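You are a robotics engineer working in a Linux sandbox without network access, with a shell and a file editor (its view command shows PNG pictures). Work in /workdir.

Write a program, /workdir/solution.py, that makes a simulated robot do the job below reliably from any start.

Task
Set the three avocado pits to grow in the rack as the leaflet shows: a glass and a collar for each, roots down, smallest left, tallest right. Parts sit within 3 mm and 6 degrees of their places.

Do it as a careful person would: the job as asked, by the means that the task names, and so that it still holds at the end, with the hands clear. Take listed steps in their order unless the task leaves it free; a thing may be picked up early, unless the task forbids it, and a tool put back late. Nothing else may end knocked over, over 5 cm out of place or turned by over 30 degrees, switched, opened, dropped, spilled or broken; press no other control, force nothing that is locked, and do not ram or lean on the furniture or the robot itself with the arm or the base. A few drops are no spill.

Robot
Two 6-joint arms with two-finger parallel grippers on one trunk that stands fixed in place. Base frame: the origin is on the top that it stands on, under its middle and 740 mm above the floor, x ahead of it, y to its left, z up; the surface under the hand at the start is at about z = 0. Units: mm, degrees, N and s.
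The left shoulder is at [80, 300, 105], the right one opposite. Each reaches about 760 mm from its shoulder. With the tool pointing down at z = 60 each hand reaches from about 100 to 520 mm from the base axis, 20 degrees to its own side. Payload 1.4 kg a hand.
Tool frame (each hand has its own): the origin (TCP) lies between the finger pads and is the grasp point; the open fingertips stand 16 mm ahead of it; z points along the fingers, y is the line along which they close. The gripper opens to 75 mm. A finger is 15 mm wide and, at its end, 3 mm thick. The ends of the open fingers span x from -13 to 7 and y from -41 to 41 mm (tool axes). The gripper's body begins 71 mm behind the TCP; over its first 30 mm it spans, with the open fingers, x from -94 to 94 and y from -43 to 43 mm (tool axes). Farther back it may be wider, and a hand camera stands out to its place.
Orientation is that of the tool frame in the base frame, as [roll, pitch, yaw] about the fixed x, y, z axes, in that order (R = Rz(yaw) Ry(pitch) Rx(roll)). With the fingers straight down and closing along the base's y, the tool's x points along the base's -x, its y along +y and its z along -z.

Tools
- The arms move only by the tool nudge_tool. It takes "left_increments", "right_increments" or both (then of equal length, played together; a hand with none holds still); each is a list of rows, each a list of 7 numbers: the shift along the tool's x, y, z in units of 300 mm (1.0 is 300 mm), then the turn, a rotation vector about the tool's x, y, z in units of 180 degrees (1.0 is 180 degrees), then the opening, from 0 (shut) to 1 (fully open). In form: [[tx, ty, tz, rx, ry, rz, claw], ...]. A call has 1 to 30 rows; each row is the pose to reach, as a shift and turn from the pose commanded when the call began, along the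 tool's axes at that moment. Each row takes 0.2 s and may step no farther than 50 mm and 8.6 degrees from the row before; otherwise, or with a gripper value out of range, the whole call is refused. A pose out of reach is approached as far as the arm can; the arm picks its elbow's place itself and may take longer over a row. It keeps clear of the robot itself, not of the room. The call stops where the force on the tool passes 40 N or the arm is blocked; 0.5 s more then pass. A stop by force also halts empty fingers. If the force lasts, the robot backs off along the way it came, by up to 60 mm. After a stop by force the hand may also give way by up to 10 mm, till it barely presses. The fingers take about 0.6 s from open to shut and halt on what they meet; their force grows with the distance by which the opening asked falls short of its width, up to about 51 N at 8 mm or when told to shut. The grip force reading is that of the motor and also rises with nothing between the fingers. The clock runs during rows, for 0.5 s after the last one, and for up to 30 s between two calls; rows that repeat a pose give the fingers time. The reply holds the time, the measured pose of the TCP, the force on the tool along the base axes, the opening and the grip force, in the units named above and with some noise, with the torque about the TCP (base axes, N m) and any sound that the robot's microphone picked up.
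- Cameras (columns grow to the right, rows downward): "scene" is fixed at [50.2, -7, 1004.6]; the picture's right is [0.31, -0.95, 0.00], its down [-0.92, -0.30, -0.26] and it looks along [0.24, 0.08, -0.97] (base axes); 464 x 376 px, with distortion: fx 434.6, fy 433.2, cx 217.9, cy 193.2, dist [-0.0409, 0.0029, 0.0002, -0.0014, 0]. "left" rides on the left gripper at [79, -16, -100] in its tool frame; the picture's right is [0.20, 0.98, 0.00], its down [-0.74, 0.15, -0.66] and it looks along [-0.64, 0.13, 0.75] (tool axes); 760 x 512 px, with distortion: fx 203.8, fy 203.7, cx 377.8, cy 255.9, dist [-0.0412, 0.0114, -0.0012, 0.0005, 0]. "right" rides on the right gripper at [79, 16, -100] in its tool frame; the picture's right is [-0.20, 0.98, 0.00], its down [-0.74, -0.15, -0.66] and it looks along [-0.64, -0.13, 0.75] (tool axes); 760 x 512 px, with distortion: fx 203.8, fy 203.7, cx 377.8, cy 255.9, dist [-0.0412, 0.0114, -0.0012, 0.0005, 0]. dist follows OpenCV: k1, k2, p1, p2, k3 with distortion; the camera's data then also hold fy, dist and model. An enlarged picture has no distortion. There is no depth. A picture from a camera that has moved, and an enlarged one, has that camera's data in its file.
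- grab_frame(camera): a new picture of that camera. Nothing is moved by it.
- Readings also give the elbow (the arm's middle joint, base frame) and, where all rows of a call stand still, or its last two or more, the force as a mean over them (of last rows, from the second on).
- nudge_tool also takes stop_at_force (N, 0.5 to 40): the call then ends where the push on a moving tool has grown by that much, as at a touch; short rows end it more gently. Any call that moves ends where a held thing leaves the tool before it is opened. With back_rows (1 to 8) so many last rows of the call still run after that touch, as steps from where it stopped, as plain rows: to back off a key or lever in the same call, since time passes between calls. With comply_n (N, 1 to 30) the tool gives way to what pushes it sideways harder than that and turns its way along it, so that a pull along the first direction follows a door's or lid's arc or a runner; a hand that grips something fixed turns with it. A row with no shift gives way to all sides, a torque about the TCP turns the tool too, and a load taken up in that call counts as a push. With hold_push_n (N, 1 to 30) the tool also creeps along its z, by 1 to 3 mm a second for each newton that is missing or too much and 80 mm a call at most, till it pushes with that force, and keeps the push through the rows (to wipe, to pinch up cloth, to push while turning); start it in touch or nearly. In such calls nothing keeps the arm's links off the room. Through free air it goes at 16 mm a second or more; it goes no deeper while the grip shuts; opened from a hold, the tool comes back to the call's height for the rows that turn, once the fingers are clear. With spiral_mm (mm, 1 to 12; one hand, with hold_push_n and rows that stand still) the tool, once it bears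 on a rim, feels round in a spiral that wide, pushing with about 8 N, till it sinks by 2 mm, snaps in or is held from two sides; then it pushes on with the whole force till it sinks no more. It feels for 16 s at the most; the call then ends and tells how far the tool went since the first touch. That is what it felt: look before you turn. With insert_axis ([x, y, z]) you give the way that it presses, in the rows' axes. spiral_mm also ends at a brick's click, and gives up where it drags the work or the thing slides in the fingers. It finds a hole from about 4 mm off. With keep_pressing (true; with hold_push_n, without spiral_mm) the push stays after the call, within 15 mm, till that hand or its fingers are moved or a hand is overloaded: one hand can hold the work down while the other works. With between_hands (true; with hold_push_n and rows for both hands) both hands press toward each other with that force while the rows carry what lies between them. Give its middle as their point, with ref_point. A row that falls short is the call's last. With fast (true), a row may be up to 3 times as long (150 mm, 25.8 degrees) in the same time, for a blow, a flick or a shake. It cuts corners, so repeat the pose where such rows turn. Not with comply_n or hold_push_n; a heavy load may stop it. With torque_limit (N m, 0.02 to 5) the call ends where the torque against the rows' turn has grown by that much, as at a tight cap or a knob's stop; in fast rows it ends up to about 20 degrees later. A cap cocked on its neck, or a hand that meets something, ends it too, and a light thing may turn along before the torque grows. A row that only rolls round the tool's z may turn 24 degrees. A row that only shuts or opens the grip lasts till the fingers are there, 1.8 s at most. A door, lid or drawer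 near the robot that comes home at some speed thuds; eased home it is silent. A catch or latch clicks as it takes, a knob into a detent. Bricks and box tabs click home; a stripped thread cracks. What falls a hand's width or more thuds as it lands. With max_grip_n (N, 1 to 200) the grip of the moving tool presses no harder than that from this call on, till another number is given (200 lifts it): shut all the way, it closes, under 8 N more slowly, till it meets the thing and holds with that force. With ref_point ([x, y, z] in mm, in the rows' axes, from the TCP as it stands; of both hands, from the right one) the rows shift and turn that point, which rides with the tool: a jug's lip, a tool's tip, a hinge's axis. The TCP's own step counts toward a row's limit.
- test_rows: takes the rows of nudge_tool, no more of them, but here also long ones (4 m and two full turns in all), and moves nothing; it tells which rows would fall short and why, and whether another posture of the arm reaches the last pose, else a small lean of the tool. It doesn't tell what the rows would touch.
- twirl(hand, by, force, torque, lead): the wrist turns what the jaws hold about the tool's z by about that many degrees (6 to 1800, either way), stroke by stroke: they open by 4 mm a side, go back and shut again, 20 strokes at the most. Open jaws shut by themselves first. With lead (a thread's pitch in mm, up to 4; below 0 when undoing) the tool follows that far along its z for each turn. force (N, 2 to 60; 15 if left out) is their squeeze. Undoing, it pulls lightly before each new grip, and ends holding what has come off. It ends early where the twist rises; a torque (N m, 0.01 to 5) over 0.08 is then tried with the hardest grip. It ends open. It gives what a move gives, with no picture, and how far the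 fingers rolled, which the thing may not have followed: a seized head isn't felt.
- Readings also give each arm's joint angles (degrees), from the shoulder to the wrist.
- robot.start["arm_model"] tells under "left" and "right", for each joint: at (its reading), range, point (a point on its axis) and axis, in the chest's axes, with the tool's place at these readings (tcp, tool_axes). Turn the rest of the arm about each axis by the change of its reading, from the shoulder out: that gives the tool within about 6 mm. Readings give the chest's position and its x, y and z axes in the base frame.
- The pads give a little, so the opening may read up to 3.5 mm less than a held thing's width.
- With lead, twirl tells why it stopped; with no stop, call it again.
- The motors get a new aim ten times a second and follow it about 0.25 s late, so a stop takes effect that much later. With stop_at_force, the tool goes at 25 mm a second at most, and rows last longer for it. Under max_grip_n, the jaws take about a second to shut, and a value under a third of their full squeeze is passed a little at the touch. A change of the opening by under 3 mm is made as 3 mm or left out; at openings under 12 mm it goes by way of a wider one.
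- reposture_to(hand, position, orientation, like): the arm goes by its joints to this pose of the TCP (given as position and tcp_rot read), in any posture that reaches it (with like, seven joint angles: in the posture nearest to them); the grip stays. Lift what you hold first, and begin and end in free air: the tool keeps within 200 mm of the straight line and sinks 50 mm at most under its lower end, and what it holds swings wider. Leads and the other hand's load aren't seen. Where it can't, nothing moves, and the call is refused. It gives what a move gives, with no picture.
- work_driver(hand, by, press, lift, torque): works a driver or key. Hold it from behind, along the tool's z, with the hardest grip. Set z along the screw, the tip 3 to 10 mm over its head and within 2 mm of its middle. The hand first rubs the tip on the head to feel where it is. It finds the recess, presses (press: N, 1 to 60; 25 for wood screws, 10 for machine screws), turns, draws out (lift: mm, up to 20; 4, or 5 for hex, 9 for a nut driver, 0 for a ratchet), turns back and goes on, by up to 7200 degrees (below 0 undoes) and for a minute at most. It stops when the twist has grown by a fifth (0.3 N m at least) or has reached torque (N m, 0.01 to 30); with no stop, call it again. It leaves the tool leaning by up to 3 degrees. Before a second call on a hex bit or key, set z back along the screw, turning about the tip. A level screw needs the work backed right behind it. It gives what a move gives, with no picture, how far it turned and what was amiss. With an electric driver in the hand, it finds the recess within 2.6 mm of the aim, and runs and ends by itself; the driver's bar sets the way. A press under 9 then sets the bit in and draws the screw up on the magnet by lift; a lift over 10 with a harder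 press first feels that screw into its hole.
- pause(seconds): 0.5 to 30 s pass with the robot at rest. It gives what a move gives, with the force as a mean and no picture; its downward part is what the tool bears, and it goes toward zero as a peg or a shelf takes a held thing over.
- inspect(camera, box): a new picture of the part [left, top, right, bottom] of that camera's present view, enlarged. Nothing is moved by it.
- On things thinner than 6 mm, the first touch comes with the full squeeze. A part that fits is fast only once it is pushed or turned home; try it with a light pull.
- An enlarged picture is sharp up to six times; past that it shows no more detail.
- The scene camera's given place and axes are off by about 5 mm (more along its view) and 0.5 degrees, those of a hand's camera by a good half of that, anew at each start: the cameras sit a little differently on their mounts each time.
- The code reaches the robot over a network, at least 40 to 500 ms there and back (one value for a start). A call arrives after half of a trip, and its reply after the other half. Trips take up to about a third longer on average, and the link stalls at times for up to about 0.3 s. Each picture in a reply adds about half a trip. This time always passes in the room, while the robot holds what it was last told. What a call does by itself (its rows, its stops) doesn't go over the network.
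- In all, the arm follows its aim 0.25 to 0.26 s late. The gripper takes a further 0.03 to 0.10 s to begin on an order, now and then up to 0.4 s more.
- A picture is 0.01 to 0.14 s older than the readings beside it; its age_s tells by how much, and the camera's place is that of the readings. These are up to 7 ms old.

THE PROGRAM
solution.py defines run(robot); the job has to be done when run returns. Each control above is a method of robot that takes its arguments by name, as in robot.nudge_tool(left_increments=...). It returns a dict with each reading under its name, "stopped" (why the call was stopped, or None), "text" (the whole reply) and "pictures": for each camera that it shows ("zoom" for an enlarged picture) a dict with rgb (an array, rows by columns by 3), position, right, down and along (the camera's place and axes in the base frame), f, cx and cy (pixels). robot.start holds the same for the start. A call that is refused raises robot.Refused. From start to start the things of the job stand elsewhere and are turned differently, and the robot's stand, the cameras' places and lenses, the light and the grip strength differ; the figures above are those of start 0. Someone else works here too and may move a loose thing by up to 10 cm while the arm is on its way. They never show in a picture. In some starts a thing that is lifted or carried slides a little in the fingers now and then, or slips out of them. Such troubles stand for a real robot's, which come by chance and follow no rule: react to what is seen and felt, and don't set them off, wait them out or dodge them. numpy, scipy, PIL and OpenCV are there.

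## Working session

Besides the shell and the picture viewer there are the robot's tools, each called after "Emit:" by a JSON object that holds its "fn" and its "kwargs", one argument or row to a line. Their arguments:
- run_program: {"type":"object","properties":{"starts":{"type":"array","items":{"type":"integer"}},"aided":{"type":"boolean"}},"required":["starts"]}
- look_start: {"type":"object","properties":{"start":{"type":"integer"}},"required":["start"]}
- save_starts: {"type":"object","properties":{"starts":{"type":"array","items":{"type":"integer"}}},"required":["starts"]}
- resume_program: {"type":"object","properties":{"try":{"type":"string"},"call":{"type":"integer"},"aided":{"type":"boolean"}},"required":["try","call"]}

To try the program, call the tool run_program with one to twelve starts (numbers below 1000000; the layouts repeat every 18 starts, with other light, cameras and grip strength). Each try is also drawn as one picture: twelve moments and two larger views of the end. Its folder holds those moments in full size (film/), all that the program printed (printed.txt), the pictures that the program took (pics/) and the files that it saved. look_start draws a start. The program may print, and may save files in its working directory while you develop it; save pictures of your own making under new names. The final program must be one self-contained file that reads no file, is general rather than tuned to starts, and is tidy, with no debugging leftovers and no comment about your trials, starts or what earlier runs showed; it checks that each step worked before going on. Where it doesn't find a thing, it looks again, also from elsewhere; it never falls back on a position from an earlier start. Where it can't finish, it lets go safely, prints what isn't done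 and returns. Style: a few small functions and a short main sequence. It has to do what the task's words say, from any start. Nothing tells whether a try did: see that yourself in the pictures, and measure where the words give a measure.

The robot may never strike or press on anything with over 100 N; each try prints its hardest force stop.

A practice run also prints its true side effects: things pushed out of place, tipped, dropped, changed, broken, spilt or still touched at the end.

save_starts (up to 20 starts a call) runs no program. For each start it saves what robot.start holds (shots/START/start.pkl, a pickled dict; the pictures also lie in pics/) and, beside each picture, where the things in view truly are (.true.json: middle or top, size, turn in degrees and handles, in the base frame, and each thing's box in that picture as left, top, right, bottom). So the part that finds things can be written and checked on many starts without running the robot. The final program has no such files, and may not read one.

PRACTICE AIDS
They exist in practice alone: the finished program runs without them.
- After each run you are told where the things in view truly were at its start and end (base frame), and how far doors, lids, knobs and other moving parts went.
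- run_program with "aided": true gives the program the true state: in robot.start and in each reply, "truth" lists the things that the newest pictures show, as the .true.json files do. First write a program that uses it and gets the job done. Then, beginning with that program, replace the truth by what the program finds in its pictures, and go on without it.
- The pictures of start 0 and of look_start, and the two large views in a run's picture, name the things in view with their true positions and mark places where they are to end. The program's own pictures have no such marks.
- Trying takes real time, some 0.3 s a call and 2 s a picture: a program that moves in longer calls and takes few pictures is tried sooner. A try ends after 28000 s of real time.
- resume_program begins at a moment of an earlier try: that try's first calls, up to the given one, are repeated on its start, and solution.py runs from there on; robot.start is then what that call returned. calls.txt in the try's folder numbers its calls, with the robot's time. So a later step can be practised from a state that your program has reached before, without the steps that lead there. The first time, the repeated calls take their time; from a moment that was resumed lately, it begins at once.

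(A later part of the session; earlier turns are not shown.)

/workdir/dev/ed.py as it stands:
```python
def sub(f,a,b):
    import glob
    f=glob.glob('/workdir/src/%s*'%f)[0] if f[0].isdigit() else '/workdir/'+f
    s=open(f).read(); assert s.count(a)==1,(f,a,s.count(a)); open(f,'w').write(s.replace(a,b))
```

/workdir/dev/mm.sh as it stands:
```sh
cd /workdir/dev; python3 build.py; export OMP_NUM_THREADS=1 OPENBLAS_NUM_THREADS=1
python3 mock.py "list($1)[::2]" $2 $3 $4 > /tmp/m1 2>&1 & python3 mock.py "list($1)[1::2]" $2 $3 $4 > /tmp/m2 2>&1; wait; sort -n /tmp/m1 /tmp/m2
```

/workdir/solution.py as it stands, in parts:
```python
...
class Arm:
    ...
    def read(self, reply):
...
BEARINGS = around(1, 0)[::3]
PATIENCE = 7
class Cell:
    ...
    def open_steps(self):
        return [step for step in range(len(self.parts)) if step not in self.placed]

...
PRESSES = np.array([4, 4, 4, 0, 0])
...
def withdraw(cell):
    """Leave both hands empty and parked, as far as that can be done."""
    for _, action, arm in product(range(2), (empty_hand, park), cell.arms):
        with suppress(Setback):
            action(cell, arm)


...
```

```bash
cd /workdir/dev
python3 - <<'E'
from ed import sub
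sub('80','PRESSES = np.array([4, 4, 4, 0, 0])','PRESSES = np.array([6.5, 6.5, 0, 0])')
sub('80','shut_rows=np.count_nonzero(PRESSES) - 1)','shut_rows=1)')
sub('50','''    in which a hand was held up since then.
''','''    in which a hand was held up since then. broken: whether glass was heard to break.
''')
sub('50','''        self.extent = np.full(len(BEARINGS), -1000.0)
''','''        self.extent, self.broken = np.full(len(BEARINGS), -1000.0), False
''')
sub('50','''    arm.read(reply)
    return reply["stopped"]''','''    arm.read(reply)
    cell.broken |= "crash" in (reply.get("heard") or "")
    return reply["stopped"]''')
sub('80','''        if not cell.open_steps() or cell.setbacks > PATIENCE:
            break
    missing = [cell.parts[step].name for step in cell.open_steps()]
''','''        if not cell.open_steps() or cell.setbacks > PATIENCE or cell.broken:
            break
    missing = [cell.parts[step].name for step in cell.open_steps()]
    missing += ["a glass that broke"] * cell.broken
    if missing:
        withdraw(cell)
''')
E
cd ..; python3 dev/build.py final; grep -n "heard" runs/049_start209/log.txt | head -5; cat dev/build.py; sed -n 1,60p solution.py; time bash dev/mm.sh 'range(18)' q
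```

```text
640: 684/101/ 567    #429 {'heard': 'crash, thud'}
import glob,sys
src=''.join(open(f).read() for f in sorted(glob.glob('/workdir/src/*.py'))).rstrip()+'\n'
open('/workdir/dev/sol.py','w').write(src)
if len(sys.argv)>1:
    extra=''.join('\n\n'+open(f'/workdir/dev/{a}.py').read() for a in sys.argv[1:] if a!='final')
    open('/workdir/solution.py','w').write(src+extra)
"""Set three avocado pits to grow in the sprouting rack.

The outlines of known shapes are fitted to the pictures. One Kalman filter takes
these fits and keeps both the places of the things and the errors of the arms
and cameras. Grips and paths are planned on that estimate, and each part is
looked at before it is taken, while it is held and after it is let go.

Units are mm, degrees and N. A pose is a 4 x 4 matrix; most functions also take
a stack of them.
"""
from collections import namedtuple
from contextlib import suppress
from itertools import accumulate, islice, product

import cv2
import numpy as np
from scipy import ndimage
from scipy.spatial.transform import Rotation

X, Y, Z = 0, 1, 2


class Setback(Exception):
    """A step did not work out; the job may go on after a new look."""


class Blocked(Setback):
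    """There is no free way for a move, and nothing has moved."""


# ------------------------------------------------------------------------ poses

def shift(position):
    position = np.asarray(position, float)
    pose = np.tile(np.eye(4), position.shape[:-1] + (1, 1))
    pose[..., :3, 3] = position
    return pose


def slide(axis, distance):
    return shift(np.multiply.outer(distance, np.eye(3)[axis]))


def turn(axis, degrees):
    angle = np.radians(degrees)
    pose = np.tile(np.eye(4), np.shape(angle) + (1, 1))
    i, j = (axis + 1) % 3, (axis + 2) % 3
    pose[..., i, i] = pose[..., j, j] = np.cos(angle)
    pose[..., j, i], pose[..., i, j] = np.sin(angle), -np.sin(angle)
    return pose


def inverse(pose):
    result = np.array(pose)
    result[..., :3, :3] = np.swapaxes(pose[..., :3, :3], -1, -2)
    result[..., :3, 3:] = -result[..., :3, :3] @ pose[..., :3, 3:]
    return result


def moved(pose, points):
real	6m4.074s
user	10m58.868s
sys	0m28.548s
```

Emit:
{"fn": "run_program", "kwargs": {
  "starts": [30006,30007,30008,30009,30010,30011,30012,30013,30014,30015,30016,30017]
}}

```text
start 30006: the program ran to its end; ended at 560 s after 511 calls; force stops 0; side effects: none; picture: runs/050_start30006/film.png
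truly, at the start (base frame, mm): sprouting rack middle [273.0, -29.0, 41.0], turned 13.0 degrees; tall glass middle [347.0, 177.0, 45.0], turned 158.0 degrees; pit collar middle [263.0, 96.0, 12.0], turned -77.0 degrees; tall glass middle [548.0, 304.0, 45.0], turned -79.0 degrees; pit collar middle [267.0, 223.0, 12.0], turned -121.0 degrees; tall glass middle [422.0, 251.0, 45.0], turned 50.0 degrees; pit collar middle [277.0, 319.0, 12.0], turned -72.0 degrees; split avocado pit middle [238.0, -180.0, 17.0], turned 18.0 degrees; budding avocado pit middle [154.0, -191.0, 17.0], turned 49.0 degrees; leafy avocado pit middle [403.0, -209.0, 17.0], turned 35.0 degrees; red cup middle [342.0, 424.0, 23.0], turned -90.0 degrees; cup lid middle [432.0, 420.0, 11.0], turned -90.0 degrees; cup lid middle [252.0, 416.0, 11.0], turned -90.0 degrees; purple cup middle [432.0, 513.0, 23.0], turned -90.0 degrees; white cup middle [342.0, 513.0, 23.0], turned -90.0 degrees; cup lid middle [252.0, 509.0, 11.0], turned -90.0 degrees
truly, at the end (base frame, mm): sprouting rack middle [273.0, -29.0, 41.0], turned 13.0 degrees; tall glass middle [272.0, -28.0, 65.0], turned 122.0 degrees; pit collar middle [197.0, -46.0, 113.0], turned -72.0 degrees; tall glass middle [349.0, -11.0, 65.0], turned -117.0 degrees; pit collar middle [272.0, -29.0, 113.0], turned -88.0 degrees; tall glass middle [197.0, -47.0, 65.0], turned -18.0 degrees; pit collar middle [349.0, -11.0, 113.0], turned -169.0 degrees; split avocado pit middle [197.0, -46.0, 120.0], turned 127.0 degrees; budding avocado pit middle [272.0, -29.0, 123.0], turned 93.0 degrees; leafy avocado pit middle [348.0, -11.0, 141.0], turned 62.0 degrees; pit nursery leaflet middle [562.0, 27.0, 133.0], turned -90.0 degrees; cup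 lid middle [252.0, 416.0, 11.0], turned -90.0 degrees
All parts are in place.

start 30007: the program ran to its end; ended at 823 s after 502 calls; force stops 0; side effects: none; picture: runs/050_start30007/film.png
truly, at the start (base frame, mm): sprouting rack middle [266.0, -173.0, 41.0], turned 164.0 degrees; tall glass middle [292.0, 34.0, 45.0], turned -26.0 degrees; pit collar middle [195.0, -28.0, 12.0], turned -8.0 degrees; tall glass middle [434.0, -49.0, 45.0], turned 59.0 degrees; pit collar middle [339.0, 144.0, 12.0], turned -95.0 degrees; tall glass middle [524.0, 66.0, 45.0], turned -102.0 degrees; pit collar middle [419.0, 50.0, 12.0], turned 16.0 degrees; split avocado pit middle [328.0, -347.0, 17.0], turned -13.0 degrees; budding avocado pit middle [244.0, -427.0, 17.0], turned 21.0 degrees; leafy avocado pit middle [436.0, -388.0, 17.0], turned 41.0 degrees; purple cup middle [432.0, 313.0, 23.0], turned -90.0 degrees; white cup middle [342.0, 313.0, 23.0], turned -90.0 degrees; red cup middle [342.0, 224.0, 23.0], turned -90.0 degrees; cup lid middle [432.0, 220.0, 11.0], turned -90.0 degrees; yellow cup middle [432.0, 402.0, 23.0], turned -90.0 degrees; green cup middle [342.0, 402.0, 23.0], turned -90.0 degrees
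truly, at the end (base frame, mm): sprouting rack middle [266.0, -173.0, 41.0], turned 164.0 degrees; tall glass middle [266.0, -173.0, 65.0], turned -64.0 degrees; pit collar middle [266.0, -172.0, 113.0], turned -132.0 degrees; tall glass middle [341.0, -195.0, 65.0], turned 54.0 degrees; pit collar middle [191.0, -150.0, 113.0], turned -81.0 degrees; tall glass middle [191.0, -151.0, 65.0], turned -139.0 degrees; pit collar middle [341.0, -195.0, 113.0], turned -18.0 degrees; split avocado pit middle [341.0, -195.0, 120.0], turned 43.0 degrees; budding avocado pit middle [266.0, -173.0, 123.0], turned -97.0 degrees; leafy avocado pit middle [191.0, -150.0, 141.0], turned -87.0 degrees; cup lid middle [252.0, 216.0, 11.0], turned -90.0 degrees; red cup middle [342.0, 224.0, 23.0], turned -90.0 degrees; pit nursery leaflet middle [594.0, -198.0, 133.0], turned -92.0 degrees; cup lid middle [432.0, 220.0, 11.0], turned -90.0 degrees; cup lid middle [252.0, 309.0, 11.0], turned -90.0 degrees; white cup middle [342.0, 313.0, 23.0], turned -90.0 degrees
Setback: the collar isn't where it was.
All parts are in place.

start 30008: the program ran to its end; ended at 542 s after 525 calls; force stops 0; side effects: none; picture: runs/050_start30008/film.png
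truly, at the start (base frame, mm): sprouting rack middle [372.0, 8.0, 41.0], turned 94.0 degrees; tall glass middle [280.0, 220.0, 45.0], turned -12.0 degrees; pit collar middle [173.0, 91.0, 12.0], turned 27.0 degrees; tall glass middle [374.0, 227.0, 45.0], turned 119.0 degrees; pit collar middle [227.0, 316.0, 12.0], turned 156.0 degrees; tall glass middle [397.0, 302.0, 45.0], turned -77.0 degrees; pit collar middle [321.0, 303.0, 12.0], turned 80.0 degrees; split avocado pit middle [280.0, -197.0, 17.0], turned 36.0 degrees; budding avocado pit middle [153.0, -185.0, 17.0], turned 47.0 degrees; leafy avocado pit middle [449.0, -238.0, 17.0], turned 29.0 degrees; red cup middle [342.0, 424.0, 23.0], turned -90.0 degrees; cup lid middle [432.0, 420.0, 11.0], turned -90.0 degrees; cup lid middle [252.0, 416.0, 11.0], turned -90.0 degrees; purple cup middle [432.0, 513.0, 23.0], turned -90.0 degrees; white cup middle [342.0, 513.0, 23.0], turned -90.0 degrees; pit nursery leaflet middle [591.0, 89.0, 133.0], turned -92.0 degrees
truly, at the end (base frame, mm): sprouting rack middle [372.0, 8.0, 41.0], turned 94.0 degrees; tall glass middle [377.0, -69.0, 65.0], turned -35.0 degrees; pit collar middle [377.0, -70.0, 113.0], turned -40.0 degrees; tall glass middle [371.0, 8.0, 65.0], turned 43.0 degrees; pit collar middle [367.0, 85.0, 113.0], turned 150.0 degrees; tall glass middle [366.0, 85.0, 65.0], turned -159.0 degrees; pit collar middle [371.0, 8.0, 113.0], turned -14.0 degrees; split avocado pit middle [377.0, -70.0, 120.0], turned 74.0 degrees; budding avocado pit middle [371.0, 8.0, 123.0], turned 14.0 degrees; leafy avocado pit middle [367.0, 85.0, 141.0], turned 1.0 degrees; pit nursery leaflet middle [591.0, 89.0, 133.0], turned -92.0 degrees; red cup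 middle [342.0, 424.0, 23.0], turned -90.0 degrees; cup lid middle [432.0, 420.0, 11.0], turned -90.0 degrees
All parts are in place.

start 30009: the program ran to its end; ended at 592 s after 490 calls; force stops 0; side effects: none; picture: runs/050_start30009/film.png
truly, at the start (base frame, mm): sprouting rack middle [281.0, -113.0, 41.0], turned -149.0 degrees; tall glass middle [313.0, 103.0, 45.0], turned 25.0 degrees; pit collar middle [123.0, 45.0, 12.0], turned -176.0 degrees; tall glass middle [445.0, 63.0, 45.0], turned -103.0 degrees; pit collar middle [131.0, 157.0, 12.0], turned -80.0 degrees; tall glass middle [381.0, 34.0, 45.0], turned 8.0 degrees; pit collar middle [456.0, 161.0, 12.0], turned -150.0 degrees; split avocado pit middle [360.0, -332.0, 17.0], turned -2.0 degrees; budding avocado pit middle [255.0, -323.0, 17.0], turned 49.0 degrees; leafy avocado pit middle [455.0, -327.0, 17.0], turned 50.0 degrees; red cup middle [342.0, 274.0, 23.0], turned -90.0 degrees; cup lid middle [432.0, 270.0, 11.0], turned -90.0 degrees; purple cup middle [432.0, 363.0, 23.0], turned -90.0 degrees; white cup middle [342.0, 363.0, 23.0], turned -90.0 degrees; yellow cup middle [432.0, 452.0, 23.0], turned -90.0 degrees; cup lid middle [252.0, 266.0, 11.0], turned -90.0 degrees
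truly, at the end (base frame, mm): sprouting rack middle [281.0, -113.0, 41.0], turned -149.0 degrees; tall glass middle [348.0, -73.0, 65.0], turned 25.0 degrees; pit collar middle [282.0, -112.0, 113.0], turned 106.0 degrees; tall glass middle [282.0, -113.0, 65.0], turned -79.0 degrees; pit collar middle [214.0, -153.0, 113.0], turned -138.0 degrees; tall glass middle [215.0, -153.0, 65.0], turned 27.0 degrees; pit collar middle [348.0, -73.0, 113.0], turned 143.0 degrees; split avocado pit middle [348.0, -73.0, 120.0], turned 68.0 degrees; budding avocado pit middle [282.0, -112.0, 123.0], turned -32.0 degrees; leafy avocado pit middle [214.0, -153.0, 141.0], turned -62.0 degrees; cup lid middle [252.0, 266.0, 11.0], turned -90.0 degrees; red cup middle [342.0, 274.0, 23.0], turned -90.0 degrees; pit nursery leaflet middle [605.0, -185.0, 133.0], turned -93.0 degrees; cup lid middle [432.0, 270.0, 11.0], turned -90.0 degrees; cup lid middle [252.0, 359.0, 11.0], turned -90.0 degrees
All parts are in place.

start 30010: the program ran to its end; ended at 730 s after 483 calls; force stops 0; side effects: none; picture: runs/050_start30010/film.png
truly, at the start (base frame, mm): sprouting rack middle [306.0, -38.0, 41.0], turned -3.0 degrees; tall glass middle [350.0, 98.0, 45.0], turned -37.0 degrees; pit collar middle [244.0, 81.0, 12.0], turned -127.0 degrees; tall glass middle [455.0, 86.0, 45.0], turned -85.0 degrees; pit collar middle [144.0, 157.0, 12.0], turned 160.0 degrees; tall glass middle [438.0, 241.0, 45.0], turned -17.0 degrees; pit collar middle [236.0, 210.0, 12.0], turned 50.0 degrees; split avocado pit middle [472.0, -175.0, 17.0], turned 37.0 degrees; budding avocado pit middle [252.0, -279.0, 17.0], turned 29.0 degrees; leafy avocado pit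 middle [419.0, -338.0, 17.0], turned 63.0 degrees; red cup middle [342.0, 324.0, 23.0], turned -90.0 degrees; cup lid middle [432.0, 320.0, 11.0], turned -90.0 degrees; purple cup middle [432.0, 413.0, 23.0], turned -90.0 degrees; white cup middle [342.0, 413.0, 23.0], turned -90.0 degrees; cup lid middle [252.0, 316.0, 11.0], turned -90.0 degrees; cup lid middle [252.0, 409.0, 11.0], turned -90.0 degrees
truly, at the end (base frame, mm): sprouting rack middle [306.0, -38.0, 41.0], turned -3.0 degrees; tall glass middle [384.0, -42.0, 65.0], turned -11.0 degrees; pit collar middle [227.0, -34.0, 113.0], turned -109.0 degrees; tall glass middle [306.0, -38.0, 65.0], turned -98.0 degrees; pit collar middle [384.0, -42.0, 113.0], turned 47.0 degrees; tall glass middle [228.0, -33.0, 65.0], turned -83.0 degrees; pit collar middle [306.0, -37.0, 113.0], turned 78.0 degrees; split avocado pit middle [228.0, -34.0, 120.0], turned 76.0 degrees; budding avocado pit middle [306.0, -37.0, 123.0], turned 77.0 degrees; leafy avocado pit middle [384.0, -42.0, 141.0], turned 55.0 degrees; cup lid middle [252.0, 316.0, 11.0], turned -90.0 degrees; red cup middle [342.0, 324.0, 23.0], turned -90.0 degrees; cup lid middle [252.0, 409.0, 11.0], turned -90.0 degrees; cup lid middle [432.0, 320.0, 11.0], turned -90.0 degrees; white cup middle [342.0, 413.0, 23.0], turned -90.0 degrees; purple cup middle [432.0, 413.0, 23.0], turned -90.0 degrees
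All parts are in place.

start 30011: the program ran to its end; ended at 762 s after 562 calls; force stops 0; side effects: none; picture: runs/050_start30011/film.png
truly, at the start (base frame, mm): sprouting rack middle [307.0, -237.0, 41.0], turned -168.0 degrees; tall glass middle [314.0, -51.0, 45.0], turned -118.0 degrees; pit collar middle [221.0, -5.0, 12.0], turned -83.0 degrees; tall glass middle [404.0, 48.0, 45.0], turned -123.0 degrees; pit collar middle [209.0, 138.0, 12.0], turned 8.0 degrees; tall glass middle [491.0, 144.0, 45.0], turned 121.0 degrees; pit collar middle [315.0, 128.0, 12.0], turned 166.0 degrees; split avocado pit middle [297.0, -369.0, 17.0], turned 9.0 degrees; budding avocado pit middle [208.0, -387.0, 17.0], turned 0.0 degrees; leafy avocado pit middle [430.0, -456.0, 17.0], turned 29.0 degrees; purple cup middle [432.0, 313.0, 23.0], turned -90.0 degrees; white cup middle [342.0, 313.0, 23.0], turned -90.0 degrees; red cup middle [342.0, 224.0, 23.0], turned -90.0 degrees; cup lid middle [432.0, 220.0, 11.0], turned -90.0 degrees; yellow cup middle [432.0, 402.0, 23.0], turned -90.0 degrees; green cup middle [342.0, 402.0, 23.0], turned -90.0 degrees
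truly, at the end (base frame, mm): sprouting rack middle [335.0, -180.0, 41.0], turned -167.0 degrees; tall glass middle [411.0, -163.0, 65.0], turned -135.0 degrees; pit collar middle [412.0, -163.0, 113.0], turned -151.0 degrees; tall glass middle [335.0, -180.0, 65.0], turned -160.0 degrees; pit collar middle [259.0, -197.0, 113.0], turned -69.0 degrees; tall glass middle [259.0, -196.0, 65.0], turned 85.0 degrees; pit collar middle [335.0, -180.0, 113.0], turned 109.0 degrees; split avocado pit middle [412.0, -163.0, 120.0], turned 54.0 degrees; budding avocado pit middle [334.0, -180.0, 123.0], turned 53.0 degrees; leafy avocado pit middle [259.0, -197.0, 141.0], turned -54.0 degrees; pit nursery leaflet middle [595.0, -190.0, 133.0], turned -90.0 degrees; cup lid middle [252.0, 216.0, 11.0], turned -90.0 degrees; red cup middle [342.0, 224.0, 23.0], turned -90.0 degrees; cup lid middle [432.0, 220.0, 11.0], turned -90.0 degrees; cup lid middle [252.0, 309.0, 11.0], turned -90.0 degrees; white cup middle [342.0, 313.0, 23.0], turned -90.0 degrees
Setback: the right arm fell short: stopped in row 5 (right hand): the held thing left the tool; the commanded pose is now the measured one.
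All parts are in place.

start 30012: the program ran to its end; ended at 507 s after 474 calls; force stops 0; side effects: none; picture: runs/050_start30012/film.png
truly, at the start (base frame, mm): sprouting rack middle [370.0, -61.0, 41.0], turned 174.0 degrees; tall glass middle [333.0, 102.0, 45.0], turned 161.0 degrees; pit collar middle [224.0, 155.0, 12.0], turned -42.0 degrees; tall glass middle [457.0, 151.0, 45.0], turned -132.0 degrees; pit collar middle [323.0, 181.0, 12.0], turned -100.0 degrees; tall glass middle [496.0, 293.0, 45.0], turned 92.0 degrees; pit collar middle [420.0, 246.0, 12.0], turned -37.0 degrees; split avocado pit middle [275.0, -231.0, 17.0], turned 16.0 degrees; budding avocado pit middle [184.0, -212.0, 17.0], turned 22.0 degrees; leafy avocado pit middle [452.0, -225.0, 17.0], turned 53.0 degrees; red cup middle [342.0, 424.0, 23.0], turned -90.0 degrees; cup lid middle [432.0, 420.0, 11.0], turned -90.0 degrees; cup lid middle [252.0, 416.0, 11.0], turned -90.0 degrees; purple cup middle [432.0, 513.0, 23.0], turned -90.0 degrees; white cup middle [342.0, 513.0, 23.0], turned -90.0 degrees; cup lid middle [252.0, 509.0, 11.0], turned -90.0 degrees
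truly, at the end (base frame, mm): sprouting rack middle [370.0, -61.0, 41.0], turned 174.0 degrees; tall glass middle [447.0, -68.0, 65.0], turned 144.0 degrees; pit collar middle [293.0, -53.0, 113.0], turned -66.0 degrees; tall glass middle [370.0, -61.0, 65.0], turned -157.0 degrees; pit collar middle [370.0, -61.0, 113.0], turned -157.0 degrees; tall glass middle [292.0, -53.0, 65.0], turned 37.0 degrees; pit collar middle [447.0, -68.0, 113.0], turned -131.0 degrees; split avocado pit middle [447.0, -68.0, 120.0], turned 65.0 degrees; budding avocado pit middle [370.0, -61.0, 123.0], turned 64.0 degrees; leafy avocado pit middle [293.0, -53.0, 141.0], turned 63.0 degrees; pit nursery leaflet middle [629.0, -47.0, 133.0], turned -91.0 degrees; cup lid middle [252.0, 416.0, 11.0], turned -90.0 degrees
All parts are in place.

start 30013: the program ran to its end; ended at 925 s after 637 calls; force stops 0; side effects: none; picture: runs/050_start30013/film.png
truly, at the start (base frame, mm): sprouting rack middle [312.0, -279.0, 41.0], turned -107.0 degrees; tall glass middle [417.0, -67.0, 45.0], turned -79.0 degrees; pit collar middle [165.0, -136.0, 12.0], turned -85.0 degrees; tall glass middle [534.0, -53.0, 45.0], turned -26.0 degrees; pit collar middle [189.0, 20.0, 12.0], turned 118.0 degrees; tall glass middle [421.0, 15.0, 45.0], turned -72.0 degrees; pit collar middle [265.0, -82.0, 12.0], turned -86.0 degrees; split avocado pit middle [336.0, -503.0, 17.0], turned 5.0 degrees; budding avocado pit middle [169.0, -455.0, 17.0], turned 45.0 degrees; leafy avocado pit middle [396.0, -522.0, 17.0], turned 47.0 degrees; yellow cup middle [432.0, 302.0, 23.0], turned -90.0 degrees; green cup middle [342.0, 302.0, 23.0], turned -90.0 degrees; purple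 cup middle [432.0, 213.0, 23.0], turned -90.0 degrees; white cup middle [342.0, 213.0, 23.0], turned -90.0 degrees; cup lid middle [462.0, 410.0, 11.0], turned -90.0 degrees; cup lid middle [252.0, 302.0, 11.0], turned -90.0 degrees
truly, at the end (base frame, mm): sprouting rack middle [312.0, -279.0, 41.0], turned -107.0 degrees; tall glass middle [336.0, -204.0, 65.0], turned -118.0 degrees; pit collar middle [290.0, -354.0, 113.0], turned -179.0 degrees; tall glass middle [290.0, -354.0, 65.0], turned -81.0 degrees; pit collar middle [312.0, -279.0, 113.0], turned 21.0 degrees; tall glass middle [312.0, -279.0, 65.0], turned -107.0 degrees; pit collar middle [336.0, -204.0, 113.0], turned -144.0 degrees; split avocado pit middle [336.0, -204.0, 120.0], turned -7.0 degrees; budding avocado pit middle [312.0, -279.0, 123.0], turned -25.0 degrees; leafy avocado pit middle [290.0, -354.0, 141.0], turned 94.0 degrees; cup lid middle [252.0, 116.0, 11.0], turned -90.0 degrees; red cup middle [342.0, 124.0, 23.0], turned -90.0 degrees; pit nursery leaflet middle [593.0, -349.0, 133.0], turned -97.0 degrees; cup lid middle [432.0, 120.0, 11.0], turned -90.0 degrees; cup lid middle [252.0, 209.0, 11.0], turned -90.0 degrees; white cup middle [342.0, 213.0, 23.0], turned -90.0 degrees
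Setback: the leafy pit doesn't sit in its place.
Setback: the leafy pit doesn't sit in its place.
Setback: the leafy pit doesn't sit in its place.
All parts are in place.

start 30014: the program ran to its end; ended at 612 s after 525 calls; force stops 0; side effects: none; picture: runs/050_start30014/film.png
truly, at the start (base frame, mm): sprouting rack middle [262.0, 7.0, 41.0], turned -177.0 degrees; tall glass middle [447.0, 207.0, 45.0], turned 89.0 degrees; pit collar middle [250.0, 130.0, 12.0], turned -41.0 degrees; tall glass middle [351.0, 167.0, 45.0], turned 83.0 degrees; pit collar middle [232.0, 311.0, 12.0], turned -43.0 degrees; tall glass middle [448.0, 289.0, 45.0], turned 46.0 degrees; pit collar middle [329.0, 270.0, 12.0], turned 108.0 degrees; split avocado pit middle [299.0, -233.0, 17.0], turned 40.0 degrees; budding avocado pit middle [205.0, -235.0, 17.0], turned -13.0 degrees; leafy avocado pit middle [419.0, -255.0, 17.0], turned 28.0 degrees; cup lid middle [432.0, 420.0, 11.0], turned -90.0 degrees; red cup middle [342.0, 424.0, 23.0], turned -90.0 degrees; cup lid middle [252.0, 416.0, 11.0], turned -90.0 degrees; purple cup middle [432.0, 513.0, 23.0], turned -90.0 degrees; white cup middle [342.0, 513.0, 23.0], turned -90.0 degrees; cup lid middle [252.0, 509.0, 11.0], turned -90.0 degrees
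truly, at the end (base frame, mm): sprouting rack middle [262.0, 7.0, 41.0], turned -177.0 degrees; tall glass middle [262.0, 7.0, 65.0], turned 71.0 degrees; pit collar middle [263.0, 7.0, 113.0], turned 13.0 degrees; tall glass middle [340.0, 11.0, 65.0], turned 70.0 degrees; pit collar middle [184.0, 3.0, 113.0], turned -39.0 degrees; tall glass middle [184.0, 4.0, 65.0], turned -23.0 degrees; pit collar middle [340.0, 12.0, 113.0], turned 101.0 degrees; split avocado pit middle [340.0, 11.0, 120.0], turned 83.0 degrees; budding avocado pit middle [263.0, 7.0, 123.0], turned -173.0 degrees; leafy avocado pit middle [184.0, 3.0, 141.0], turned 80.0 degrees; cup lid middle [252.0, 416.0, 11.0], turned -90.0 degrees; red cup middle [342.0, 424.0, 23.0], turned -90.0 degrees; cup lid middle [432.0, 420.0, 11.0], turned -90.0 degrees; cup lid middle [252.0, 509.0, 11.0], turned -90.0 degrees
All parts are in place.

start 30015: the program ran to its end; ended at 775 s after 409 calls; force stops 0; side effects: none; picture: runs/050_start30015/film.png
truly, at the start (base frame, mm): sprouting rack middle [326.0, 14.0, 41.0], turned -80.0 degrees; tall glass middle [397.0, 231.0, 45.0], turned -87.0 degrees; pit collar middle [116.0, 136.0, 12.0], turned 66.0 degrees; tall glass middle [481.0, 94.0, 45.0], turned 119.0 degrees; pit collar middle [228.0, 297.0, 12.0], turned -95.0 degrees; tall glass middle [476.0, 245.0, 45.0], turned 86.0 degrees; pit collar middle [314.0, 246.0, 12.0], turned -57.0 degrees; split avocado pit middle [354.0, -187.0, 17.0], turned 12.0 degrees; budding avocado pit middle [267.0, -197.0, 17.0], turned 2.0 degrees; leafy avocado pit middle [470.0, -242.0, 17.0], turned 64.0 degrees; cup lid middle [432.0, 420.0, 11.0], turned -90.0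 degrees; red cup middle [342.0, 424.0, 23.0], turned -90.0 degrees; cup lid middle [252.0, 416.0, 11.0], turned -90.0 degrees; purple cup middle [432.0, 513.0, 23.0], turned -90.0 degrees; white cup middle [342.0, 513.0, 23.0], turned -90.0 degrees; cup lid middle [252.0, 509.0, 11.0], turned -90.0 degrees
truly, at the end (base frame, mm): sprouting rack middle [326.0, 14.0, 41.0], turned -80.0 degrees; pit collar middle [30.0, 99.0, 12.0], turned 65.0 degrees; tall glass middle [340.0, -63.0, 65.0], turned 97.0 degrees; pit collar middle [327.0, 14.0, 113.0], turned -86.0 degrees; tall glass middle [327.0, 13.0, 65.0], turned 40.0 degrees; pit collar middle [312.0, 91.0, 113.0], turned -109.0 degrees; split avocado pit middle [354.0, -187.0, 17.0], turned 12.0 degrees; budding avocado pit middle [267.0, -197.0, 17.0], turned 2.0 degrees; leafy avocado pit middle [470.0, -242.0, 17.0], turned 64.0 degrees
Setback: the collar isn't where it was.
Setback: no grip takes the collar to its place.
Setback: no grip takes the collar to its place.
Setback: no grip takes the collar to its place.
Setback: no grip takes the collar to its place.
Setback: no grip takes the collar to its place.
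Setback: no grip takes the collar to its place.
Setback: no grip takes the collar to its place.
Not in place: collar, split pit, budding pit, leafy pit

start 30016: the program ran to its end; ended at 667 s after 452 calls; force stops 0; side effects: none; picture: runs/050_start30016/film.png
truly, at the start (base frame, mm): sprouting rack middle [289.0, 98.0, 41.0], turned -169.0 degrees; tall glass middle [390.0, 235.0, 45.0], turned -58.0 degrees; pit collar middle [232.0, 244.0, 12.0], turned -132.0 degrees; tall glass middle [473.0, 149.0, 45.0], turned -152.0 degrees; pit collar middle [208.0, 331.0, 12.0], turned 93.0 degrees; tall glass middle [472.0, 215.0, 45.0], turned 90.0 degrees; pit collar middle [317.0, 263.0, 12.0], turned -91.0 degrees; split avocado pit middle [214.0, -225.0, 17.0], turned 8.0 degrees; budding avocado pit middle [131.0, -87.0, 17.0], turned -5.0 degrees; leafy avocado pit middle [423.0, -112.0, 17.0], turned 56.0 degrees; red cup middle [342.0, 424.0, 23.0], turned -90.0 degrees; cup lid middle [432.0, 420.0, 11.0], turned -90.0 degrees; cup lid middle [252.0, 416.0, 11.0], turned -90.0 degrees; purple cup middle [432.0, 513.0, 23.0], turned -90.0 degrees; white cup middle [342.0, 513.0, 23.0], turned -90.0 degrees; cup lid middle [252.0, 509.0, 11.0], turned -90.0 degrees
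truly, at the end (base frame, mm): sprouting rack middle [289.0, 98.0, 41.0], turned -169.0 degrees; tall glass middle [366.0, 114.0, 65.0], turned -85.0 degrees; pit collar middle [290.0, 99.0, 113.0], turned -91.0 degrees; tall glass middle [212.0, 83.0, 65.0], turned 146.0 degrees; pit collar middle [213.0, 83.0, 113.0], turned -5.0 degrees; tall glass middle [289.0, 98.0, 65.0], turned 98.0 degrees; pit collar middle [366.0, 114.0, 113.0], turned -159.0 degrees; split avocado pit middle [366.0, 114.0, 120.0], turned 81.0 degrees; budding avocado pit middle [290.0, 99.0, 123.0], turned 91.0 degrees; leafy avocado pit middle [213.0, 83.0, 141.0], turned 102.0 degrees; cup lid middle [252.0, 416.0, 11.0], turned -90.0 degrees; red cup middle [342.0, 424.0, 23.0], turned -90.0 degrees; cup lid middle [432.0, 420.0, 11.0], turned -90.0 degrees; cup lid middle [252.0, 509.0, 11.0], turned -90.0 degrees; white cup middle [342.0, 513.0, 23.0], turned -90.0 degrees; pit nursery leaflet middle [621.0, 57.0, 133.0], turned -93.0 degrees
All parts are in place.

start 30017: the program ran to its end; ended at 659 s after 539 calls; force stops 0; side effects: none; picture: runs/050_start30017/film.png
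truly, at the start (base frame, mm): sprouting rack middle [257.0, 57.0, 41.0], turned -159.0 degrees; tall glass middle [303.0, 250.0, 45.0], turned -152.0 degrees; pit collar middle [153.0, 226.0, 12.0], turned 162.0 degrees; tall glass middle [400.0, 194.0, 45.0], turned -89.0 degrees; pit collar middle [219.0, 324.0, 12.0], turned 175.0 degrees; tall glass middle [493.0, 296.0, 45.0], turned 125.0 degrees; pit collar middle [386.0, 308.0, 12.0], turned -15.0 degrees; split avocado pit middle [261.0, -241.0, 17.0], turned 14.0 degrees; budding avocado pit middle [148.0, -199.0, 17.0], turned 43.0 degrees; leafy avocado pit middle [449.0, -109.0, 17.0], turned 39.0 degrees; red cup middle [342.0, 424.0, 23.0], turned -90.0 degrees; cup lid middle [432.0, 420.0, 11.0], turned -90.0 degrees; cup lid middle [252.0, 416.0, 11.0], turned -90.0 degrees; purple cup middle [432.0, 513.0, 23.0], turned -90.0 degrees; white cup middle [342.0, 513.0, 23.0], turned -90.0 degrees; cup lid middle [252.0, 509.0, 11.0], turned -90.0 degrees
truly, at the end (base frame, mm): sprouting rack middle [257.0, 57.0, 41.0], turned -159.0 degrees; tall glass middle [257.0, 58.0, 65.0], turned 179.0 degrees; pit collar middle [185.0, 28.0, 113.0], turned 173.0 degrees; tall glass middle [185.0, 28.0, 65.0], turned -143.0 degrees; pit collar middle [258.0, 58.0, 113.0], turned -164.0 degrees; tall glass middle [330.0, 86.0, 65.0], turned 75.0 degrees; pit collar middle [330.0, 86.0, 113.0], turned -72.0 degrees; split avocado pit middle [330.0, 86.0, 120.0], turned 82.0 degrees; budding avocado pit middle [258.0, 58.0, 123.0], turned 102.0 degrees; leafy avocado pit middle [185.0, 28.0, 141.0], turned 100.0 degrees; cup lid middle [252.0, 416.0, 11.0], turned -90.0 degrees; red cup middle [342.0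, 424.0, 23.0], turned -90.0 degrees; pit nursery leaflet middle [621.0, 14.0, 133.0], turned -93.0 degrees; cup lid middle [432.0, 420.0, 11.0], turned -90.0 degrees
All parts are in place.
```

```bash
cd /workdir; cp solution.py dev/final_b.py
cat src/30_arm.py; sed -n 72,95p src/80_job.py
```

```text
# ------------------------------------------------------------------ the estimate

class Estimate:
    """A Kalman filter on small errors, to which arms and things add blocks."""

    def __init__(self):
        self.errors, self.covariance = np.zeros(0), np.zeros((0, 0))

    def add(self, spread):
        block = np.arange(len(spread)) + len(self.errors)
        self.errors = np.pad(self.errors, (0, len(spread)))
        self.covariance = np.pad(self.covariance, (0, len(spread)))
        self.reset(block, spread)
        return block

    def reset(self, block, spread, kept=0.0):
        """Forget these errors, or all but the kept share of them."""
        self.errors[block] *= kept
        self.covariance[block] *= kept
        self.covariance[:, block] *= kept
        self.loosen(block, np.sqrt(1 - kept ** 2) * np.array(spread))

    def loosen(self, block, spread):
        self.covariance[block, block] += np.square(spread)

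    def jacobian(self, pose_function, block):
        """How the pose that the function gives depends on these errors."""
        here, probes = pose_function(), []
        for index in block:
            self.errors[index] += 0.01
            probes.append(pose_function())
            self.errors[index] -= 0.01
        result = np.zeros((6, len(self.errors)))
        result[:, block] = twist_between(here, np.array(probes)).T / 0.01
        return result

    def spread_of(self, jacobian):
        return jacobian @ self.covariance @ jacobian.T

    def surprise(self, jacobian, offset, noise):
        return offset @ np.linalg.solve(self.spread_of(jacobian) + noise, offset)

    def update(self, pose_function, block, measured, noise):
        """Take in a measurement of the pose that the function gives."""
        before = self.errors
        for _ in range(2):
            jacobian = self.jacobian(pose_function, block)
            offset = twist_between(pose_function(), measured) + jacobian @ (self.errors - before)
            linked = jacobian @ self.covariance
            gain = np.linalg.solve(self.spread_of(jacobian) + noise, linked).T
            self.errors = before + gain @ offset
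        self.covariance -= gain @ linked
        self.covariance = (self.covariance + self.covariance.T) / 2


def spread(distance, angle):
    return np.repeat([distance, angle], 3).astype(float)


def level_spread(distance, angle):
    """The spread of a pose that is free only along the table."""
    return np.array([distance, distance, 0, 0, 0, angle], float)


class Thing:
    """Something rigid that stands in the room, or rides on an arm or a thing."""

    def __init__(self, estimate, name, shape=None):
        self.estimate, self.name, self.shape = estimate, name, shape
        self.block = estimate.add(spread(0, 0))
        self.local = self.carrier = self.last_seen = None
        self.freedom = spread(0, 0)

    @property
    def known(self):
        return self.local is not None and getattr(self.carrier, "known", True)

    def put(self, pose, freedom, carrier=None):
        """Start afresh from this pose; freedom is how far off it may be."""
        self.local = inverse(carrier.pose()) @ pose if carrier else pose
        self.carrier, self.freedom = carrier, freedom
        self.estimate.reset(self.block, freedom)

    def forget(self):
        self.last_seen = self.pose()[:3, 3] * (1, 1, 0)
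        self.local = self.carrier = None

    def pose(self):
        origin = shift(self.local[:3, 3])
        error = from_twist(self.estimate.errors[self.block])
        local = origin @ error @ inverse(origin) @ self.local
        return self.carrier.pose() @ local if self.carrier else local

    def blocks(self):
        return np.r_[self.block, self.carrier.blocks()] if self.carrier else self.block

    def distance(self, points):
        return self.shape.distance(moved(inverse(self.pose()), points))


# --------------------------------------------------------------------- the arms

JOINT_LOW = np.array([-100, -88, 30, -88, 8, -118])
JOINT_HIGH = np.array([120, 118, 172, 88, 172, 118])
UPPER_ARM, FOREARM, WRIST = 264, (-60, 0, 245), 74
WRIST_TO_TOOL = np.array([44, 0, 166.3])
FINGERTIP, FULL_GAP = (7, 0, 16), 75


def link_poses(side, joints):
    """Poses of the six links of an ideal arm on its base; the last is the tool."""
    q = np.moveaxis(joints, -1, 0)
    return list(accumulate([
        turn(Z, -side * q[0]),
        slide(X, 20) @ turn(Y, q[1]),
        slide(Z, UPPER_ARM) @ turn(Y, q[2]),
        shift(FOREARM) @ turn(Y, q[3]),
        slide(Z, WRIST) @ turn(X, side * (90 - q[4])),
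        turn(Z, -side * q[5]) @ shift(WRIST_TO_TOOL)], np.matmul))


def joints_for(side, tool):
    """Joint angles of an ideal arm for a tool pose on its base; nan out of reach."""
    x, y, z = np.moveaxis(moved(tool, [-WRIST_TO_TOOL])[..., 0, :], -1, 0)
    swing = np.arctan2(y, x)
    axes = turn(Z, -np.degrees(swing)) @ tool
    pitch = np.arctan2(axes[..., X, Z], axes[..., Z, Z]) % (2 * np.pi)
    yaw = np.arcsin(np.clip(axes[..., Y, Z], -1, 1))
    roll = np.arctan2(axes[..., Y, X], axes[..., Y, Y])
    out, up = np.hypot(x, y) - 20 - WRIST * np.sin(pitch), z - WRIST * np.cos(pitch)
    forearm = length(np.array(FOREARM))
    cosine = (out ** 2 + up ** 2 - UPPER_ARM ** 2 - forearm ** 2) / (2 * UPPER_ARM * forearm)
    bend = np.arccos(np.where(np.abs(cosine) < 1, cosine, np.nan))
    shoulder = np.arctan2(out, up) - np.arctan2(forearm * np.sin(bend),
                                                UPPER_ARM + forearm * np.cos(bend))
    elbow = bend - np.arctan2(FOREARM[X], FOREARM[Z])
    return np.degrees(np.stack([-side * swing, shoulder, elbow, pitch - shoulder - elbow,
                                np.pi / 2 + side * yaw, -side * roll], -1))


def gravity_torques(joints):
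    """Roughly what the arm's own weight asks of each joint, in N m."""
    q = np.radians(np.moveaxis(joints, -1, 0))
    pitch = q[1] + q[2] + q[3]
    wrist = (1 + 0.5 * np.sin(q[4])) * np.sin(pitch) - 0.2 * np.cos(pitch)
    elbow = wrist + 5 * np.sin(q[1] + q[2] - 0.24)
    return np.stack([0 * wrist, elbow + 8 * np.sin(q[1]), elbow, wrist,
                     -0.5 * np.cos(pitch) * np.cos(q[4]), 0 * wrist], -1)


def joint_margin(joints):
    """Degrees to a joint limit, or till the wrist is over the shoulder; negative beyond."""
    margin = np.minimum(joints - JOINT_LOW, JOINT_HIGH - joints).min(-1)
    wrist_ahead = link_poses(0, joints)[4][..., X, 3]
    return np.nan_to_num(np.minimum(margin, (wrist_ahead - 50) / 3), nan=-99)


def hand_balls(side, gap):
    """Spheres that fill the fingers, the gripper and its camera, in the tool frame."""
    sections = [(14.5, -7, 1.6, 3), (9, -12, 2.2, 3), (2, -18, 3.2, 3), (-7, -24, 4.5, 3),
                (-18, -33, 6.5, 3), (-32, -50, 8.5, 4), (-52, -99, 12.5, 5)]
    balls = [ball_row((7.5 - size, sign * (gap / 2 + size), z),
                      (back + size, sign * (gap / 2 + size), z), size, count)
             for (z, back, size, count), sign in product(sections, (-1, 1))]
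    balls += [ball_row((x, -34, -68), (x, 34, -68), 12, 4) for x in (-4, -44, -84)]
    balls += [ball_row((-44, 0, -100), (-44, 0, -168), 31, 3),
              ball_row((0, -3 * side, -117), (54, -12 * side, -109), 6, 5),
              [(-82, 0, -92, 19), (81, -16 * side, -103, 19)]]
    return np.vstack(balls)


LINK_BALLS = [
    ball_row((0, 0, -60), (10, 0, 0), 48, 2),
    ball_row((0, 0, 70), (0, 0, 210), 38, 4),
    np.vstack([[(-15, 0, 5, 58), (-64, -24, 42, 34), (-64, 24, 42, 34)],
               ball_row((-60, 0, 90), (-60, 0, 245), 36, 6)]),
    ball_row((-62, 0, 15), (-62, 0, 72), 36, 2),
    np.zeros((0, 4))]


class Arm:
    """One arm: its readings, and the errors found in them."""

    PLAY = spread(0.45, 0.15)

    def __init__(self, estimate, name, start):
        self.estimate, self.name = estimate, name
        self.side = 1 if name == "left" else -1
        self.foot = shift(np.add(start["chest position"], (60, 300 * self.side, 0)))
        self.foot_errors = estimate.add(spread(3, 0.6))
        self.offsets = estimate.add([1, 1, 1, 2, 1.5, 2])
        self.sag = estimate.add([0, 0.08, 0.1, 0.5, 0.5, 0])
        self.gains = estimate.add([0.003] * 6)
        self.play = estimate.add(self.PLAY)
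        self.held, self.gap = None, FULL_GAP
        self.joints = np.zeros(6)
        self.read(start)
        self.camera = Camera(estimate, name, start, self)

    def read(self, reply):
        reading = shift(reply[self.name + "_position"])
        angles = reply[self.name + "_tcp_rot"]
        reading[:3, :3] = Rotation.from_euler("xyz", angles, degrees=True).as_matrix()
        joints = joints_for(self.side, inverse(self.foot) @ reading)
        kept = np.exp(-length(joints - self.joints) / 40)
        self.estimate.reset(self.play, self.PLAY, kept)
        if self.held:
            self.estimate.loosen(self.held.block, np.sqrt(1 - kept) * spread(0.5, 1.5))
        self.reading, self.joints = reading, joints
        self.felt_gap = reply[self.name + "_finger_gap"]
        self.force = np.array(reply[self.name + "_contact_force"])

    def reading_at(self, joints):
        return self.foot @ link_poses(self.side, joints)[-1]

    def joint_errors(self, joints):
        errors = self.estimate.errors
        return (errors[self.offsets] + errors[self.sag] * gravity_torques(joints)
                + errors[self.gains] * joints)

    def true_foot(self):
        return self.foot @ from_twist(self.estimate.errors[self.foot_errors])

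    def links(self, joints):
        """Where the links truly are at these joint readings."""
        foot = self.true_foot()
        poses = [foot @ link for link in link_poses(self.side, joints + self.joint_errors(joints))]
        poses[-1] = poses[-1] @ from_twist(self.estimate.errors[self.play])
        return poses

    def solve(self, tool):
        """The joint readings at which the tool truly has this pose."""
        play = from_twist(self.estimate.errors[self.play])
        ideal = joints_for(self.side, inverse(self.true_foot()) @ tool @ inverse(play))
        return ideal - self.joint_errors(ideal - self.joint_errors(ideal))

    def pose(self):
        return self.links(self.joints)[-1]

    def blocks(self):
        return np.r_[self.foot_errors, self.offsets, self.sag, self.gains, self.play]

    def balls(self, joints, gap):
        """Centres and radii of the spheres that fill the arm in the room."""
        groups = LINK_BALLS + [hand_balls(self.side, gap)]
        centres = [moved(link, group[:, :3]) for link, group in zip(self.links(joints), groups)]
        return np.concatenate(centres, -2), np.vstack(groups)[:, 3]


    return cheapest(plans)


def free_rests(cell, part):
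    """Poses, in random order, in which a part can be left clear of the other things."""
    within = (TABLE @ BEARINGS.T < cell.extent - 25).all(1)
    for spot in cell.random.permutation(TABLE[within]):
        pose = shift(spot) @ cell.random.choice(part.shape.rests)
        centres = moved(pose, part.shape.balls[:, :3])
        if all(thing.distance(centres).min() > 45 for thing in cell.things(part)):
            yield pose


def plan_relay(cell, part, rest, place):
    there = plan_move(cell, part, grip_frame(part), rest)
    return there._replace(cost=there.cost + plan_move(cell, part, rest, place).cost, rest=rest)


def grip_frame(part):
    """The frame for a part's grips; a pit in its collar is taken as if it stood upright."""
    return shift(part.pose()[:3, 3]) if part.is_pit and part.carrier else part.pose()


def plan_step(cell, step):
```

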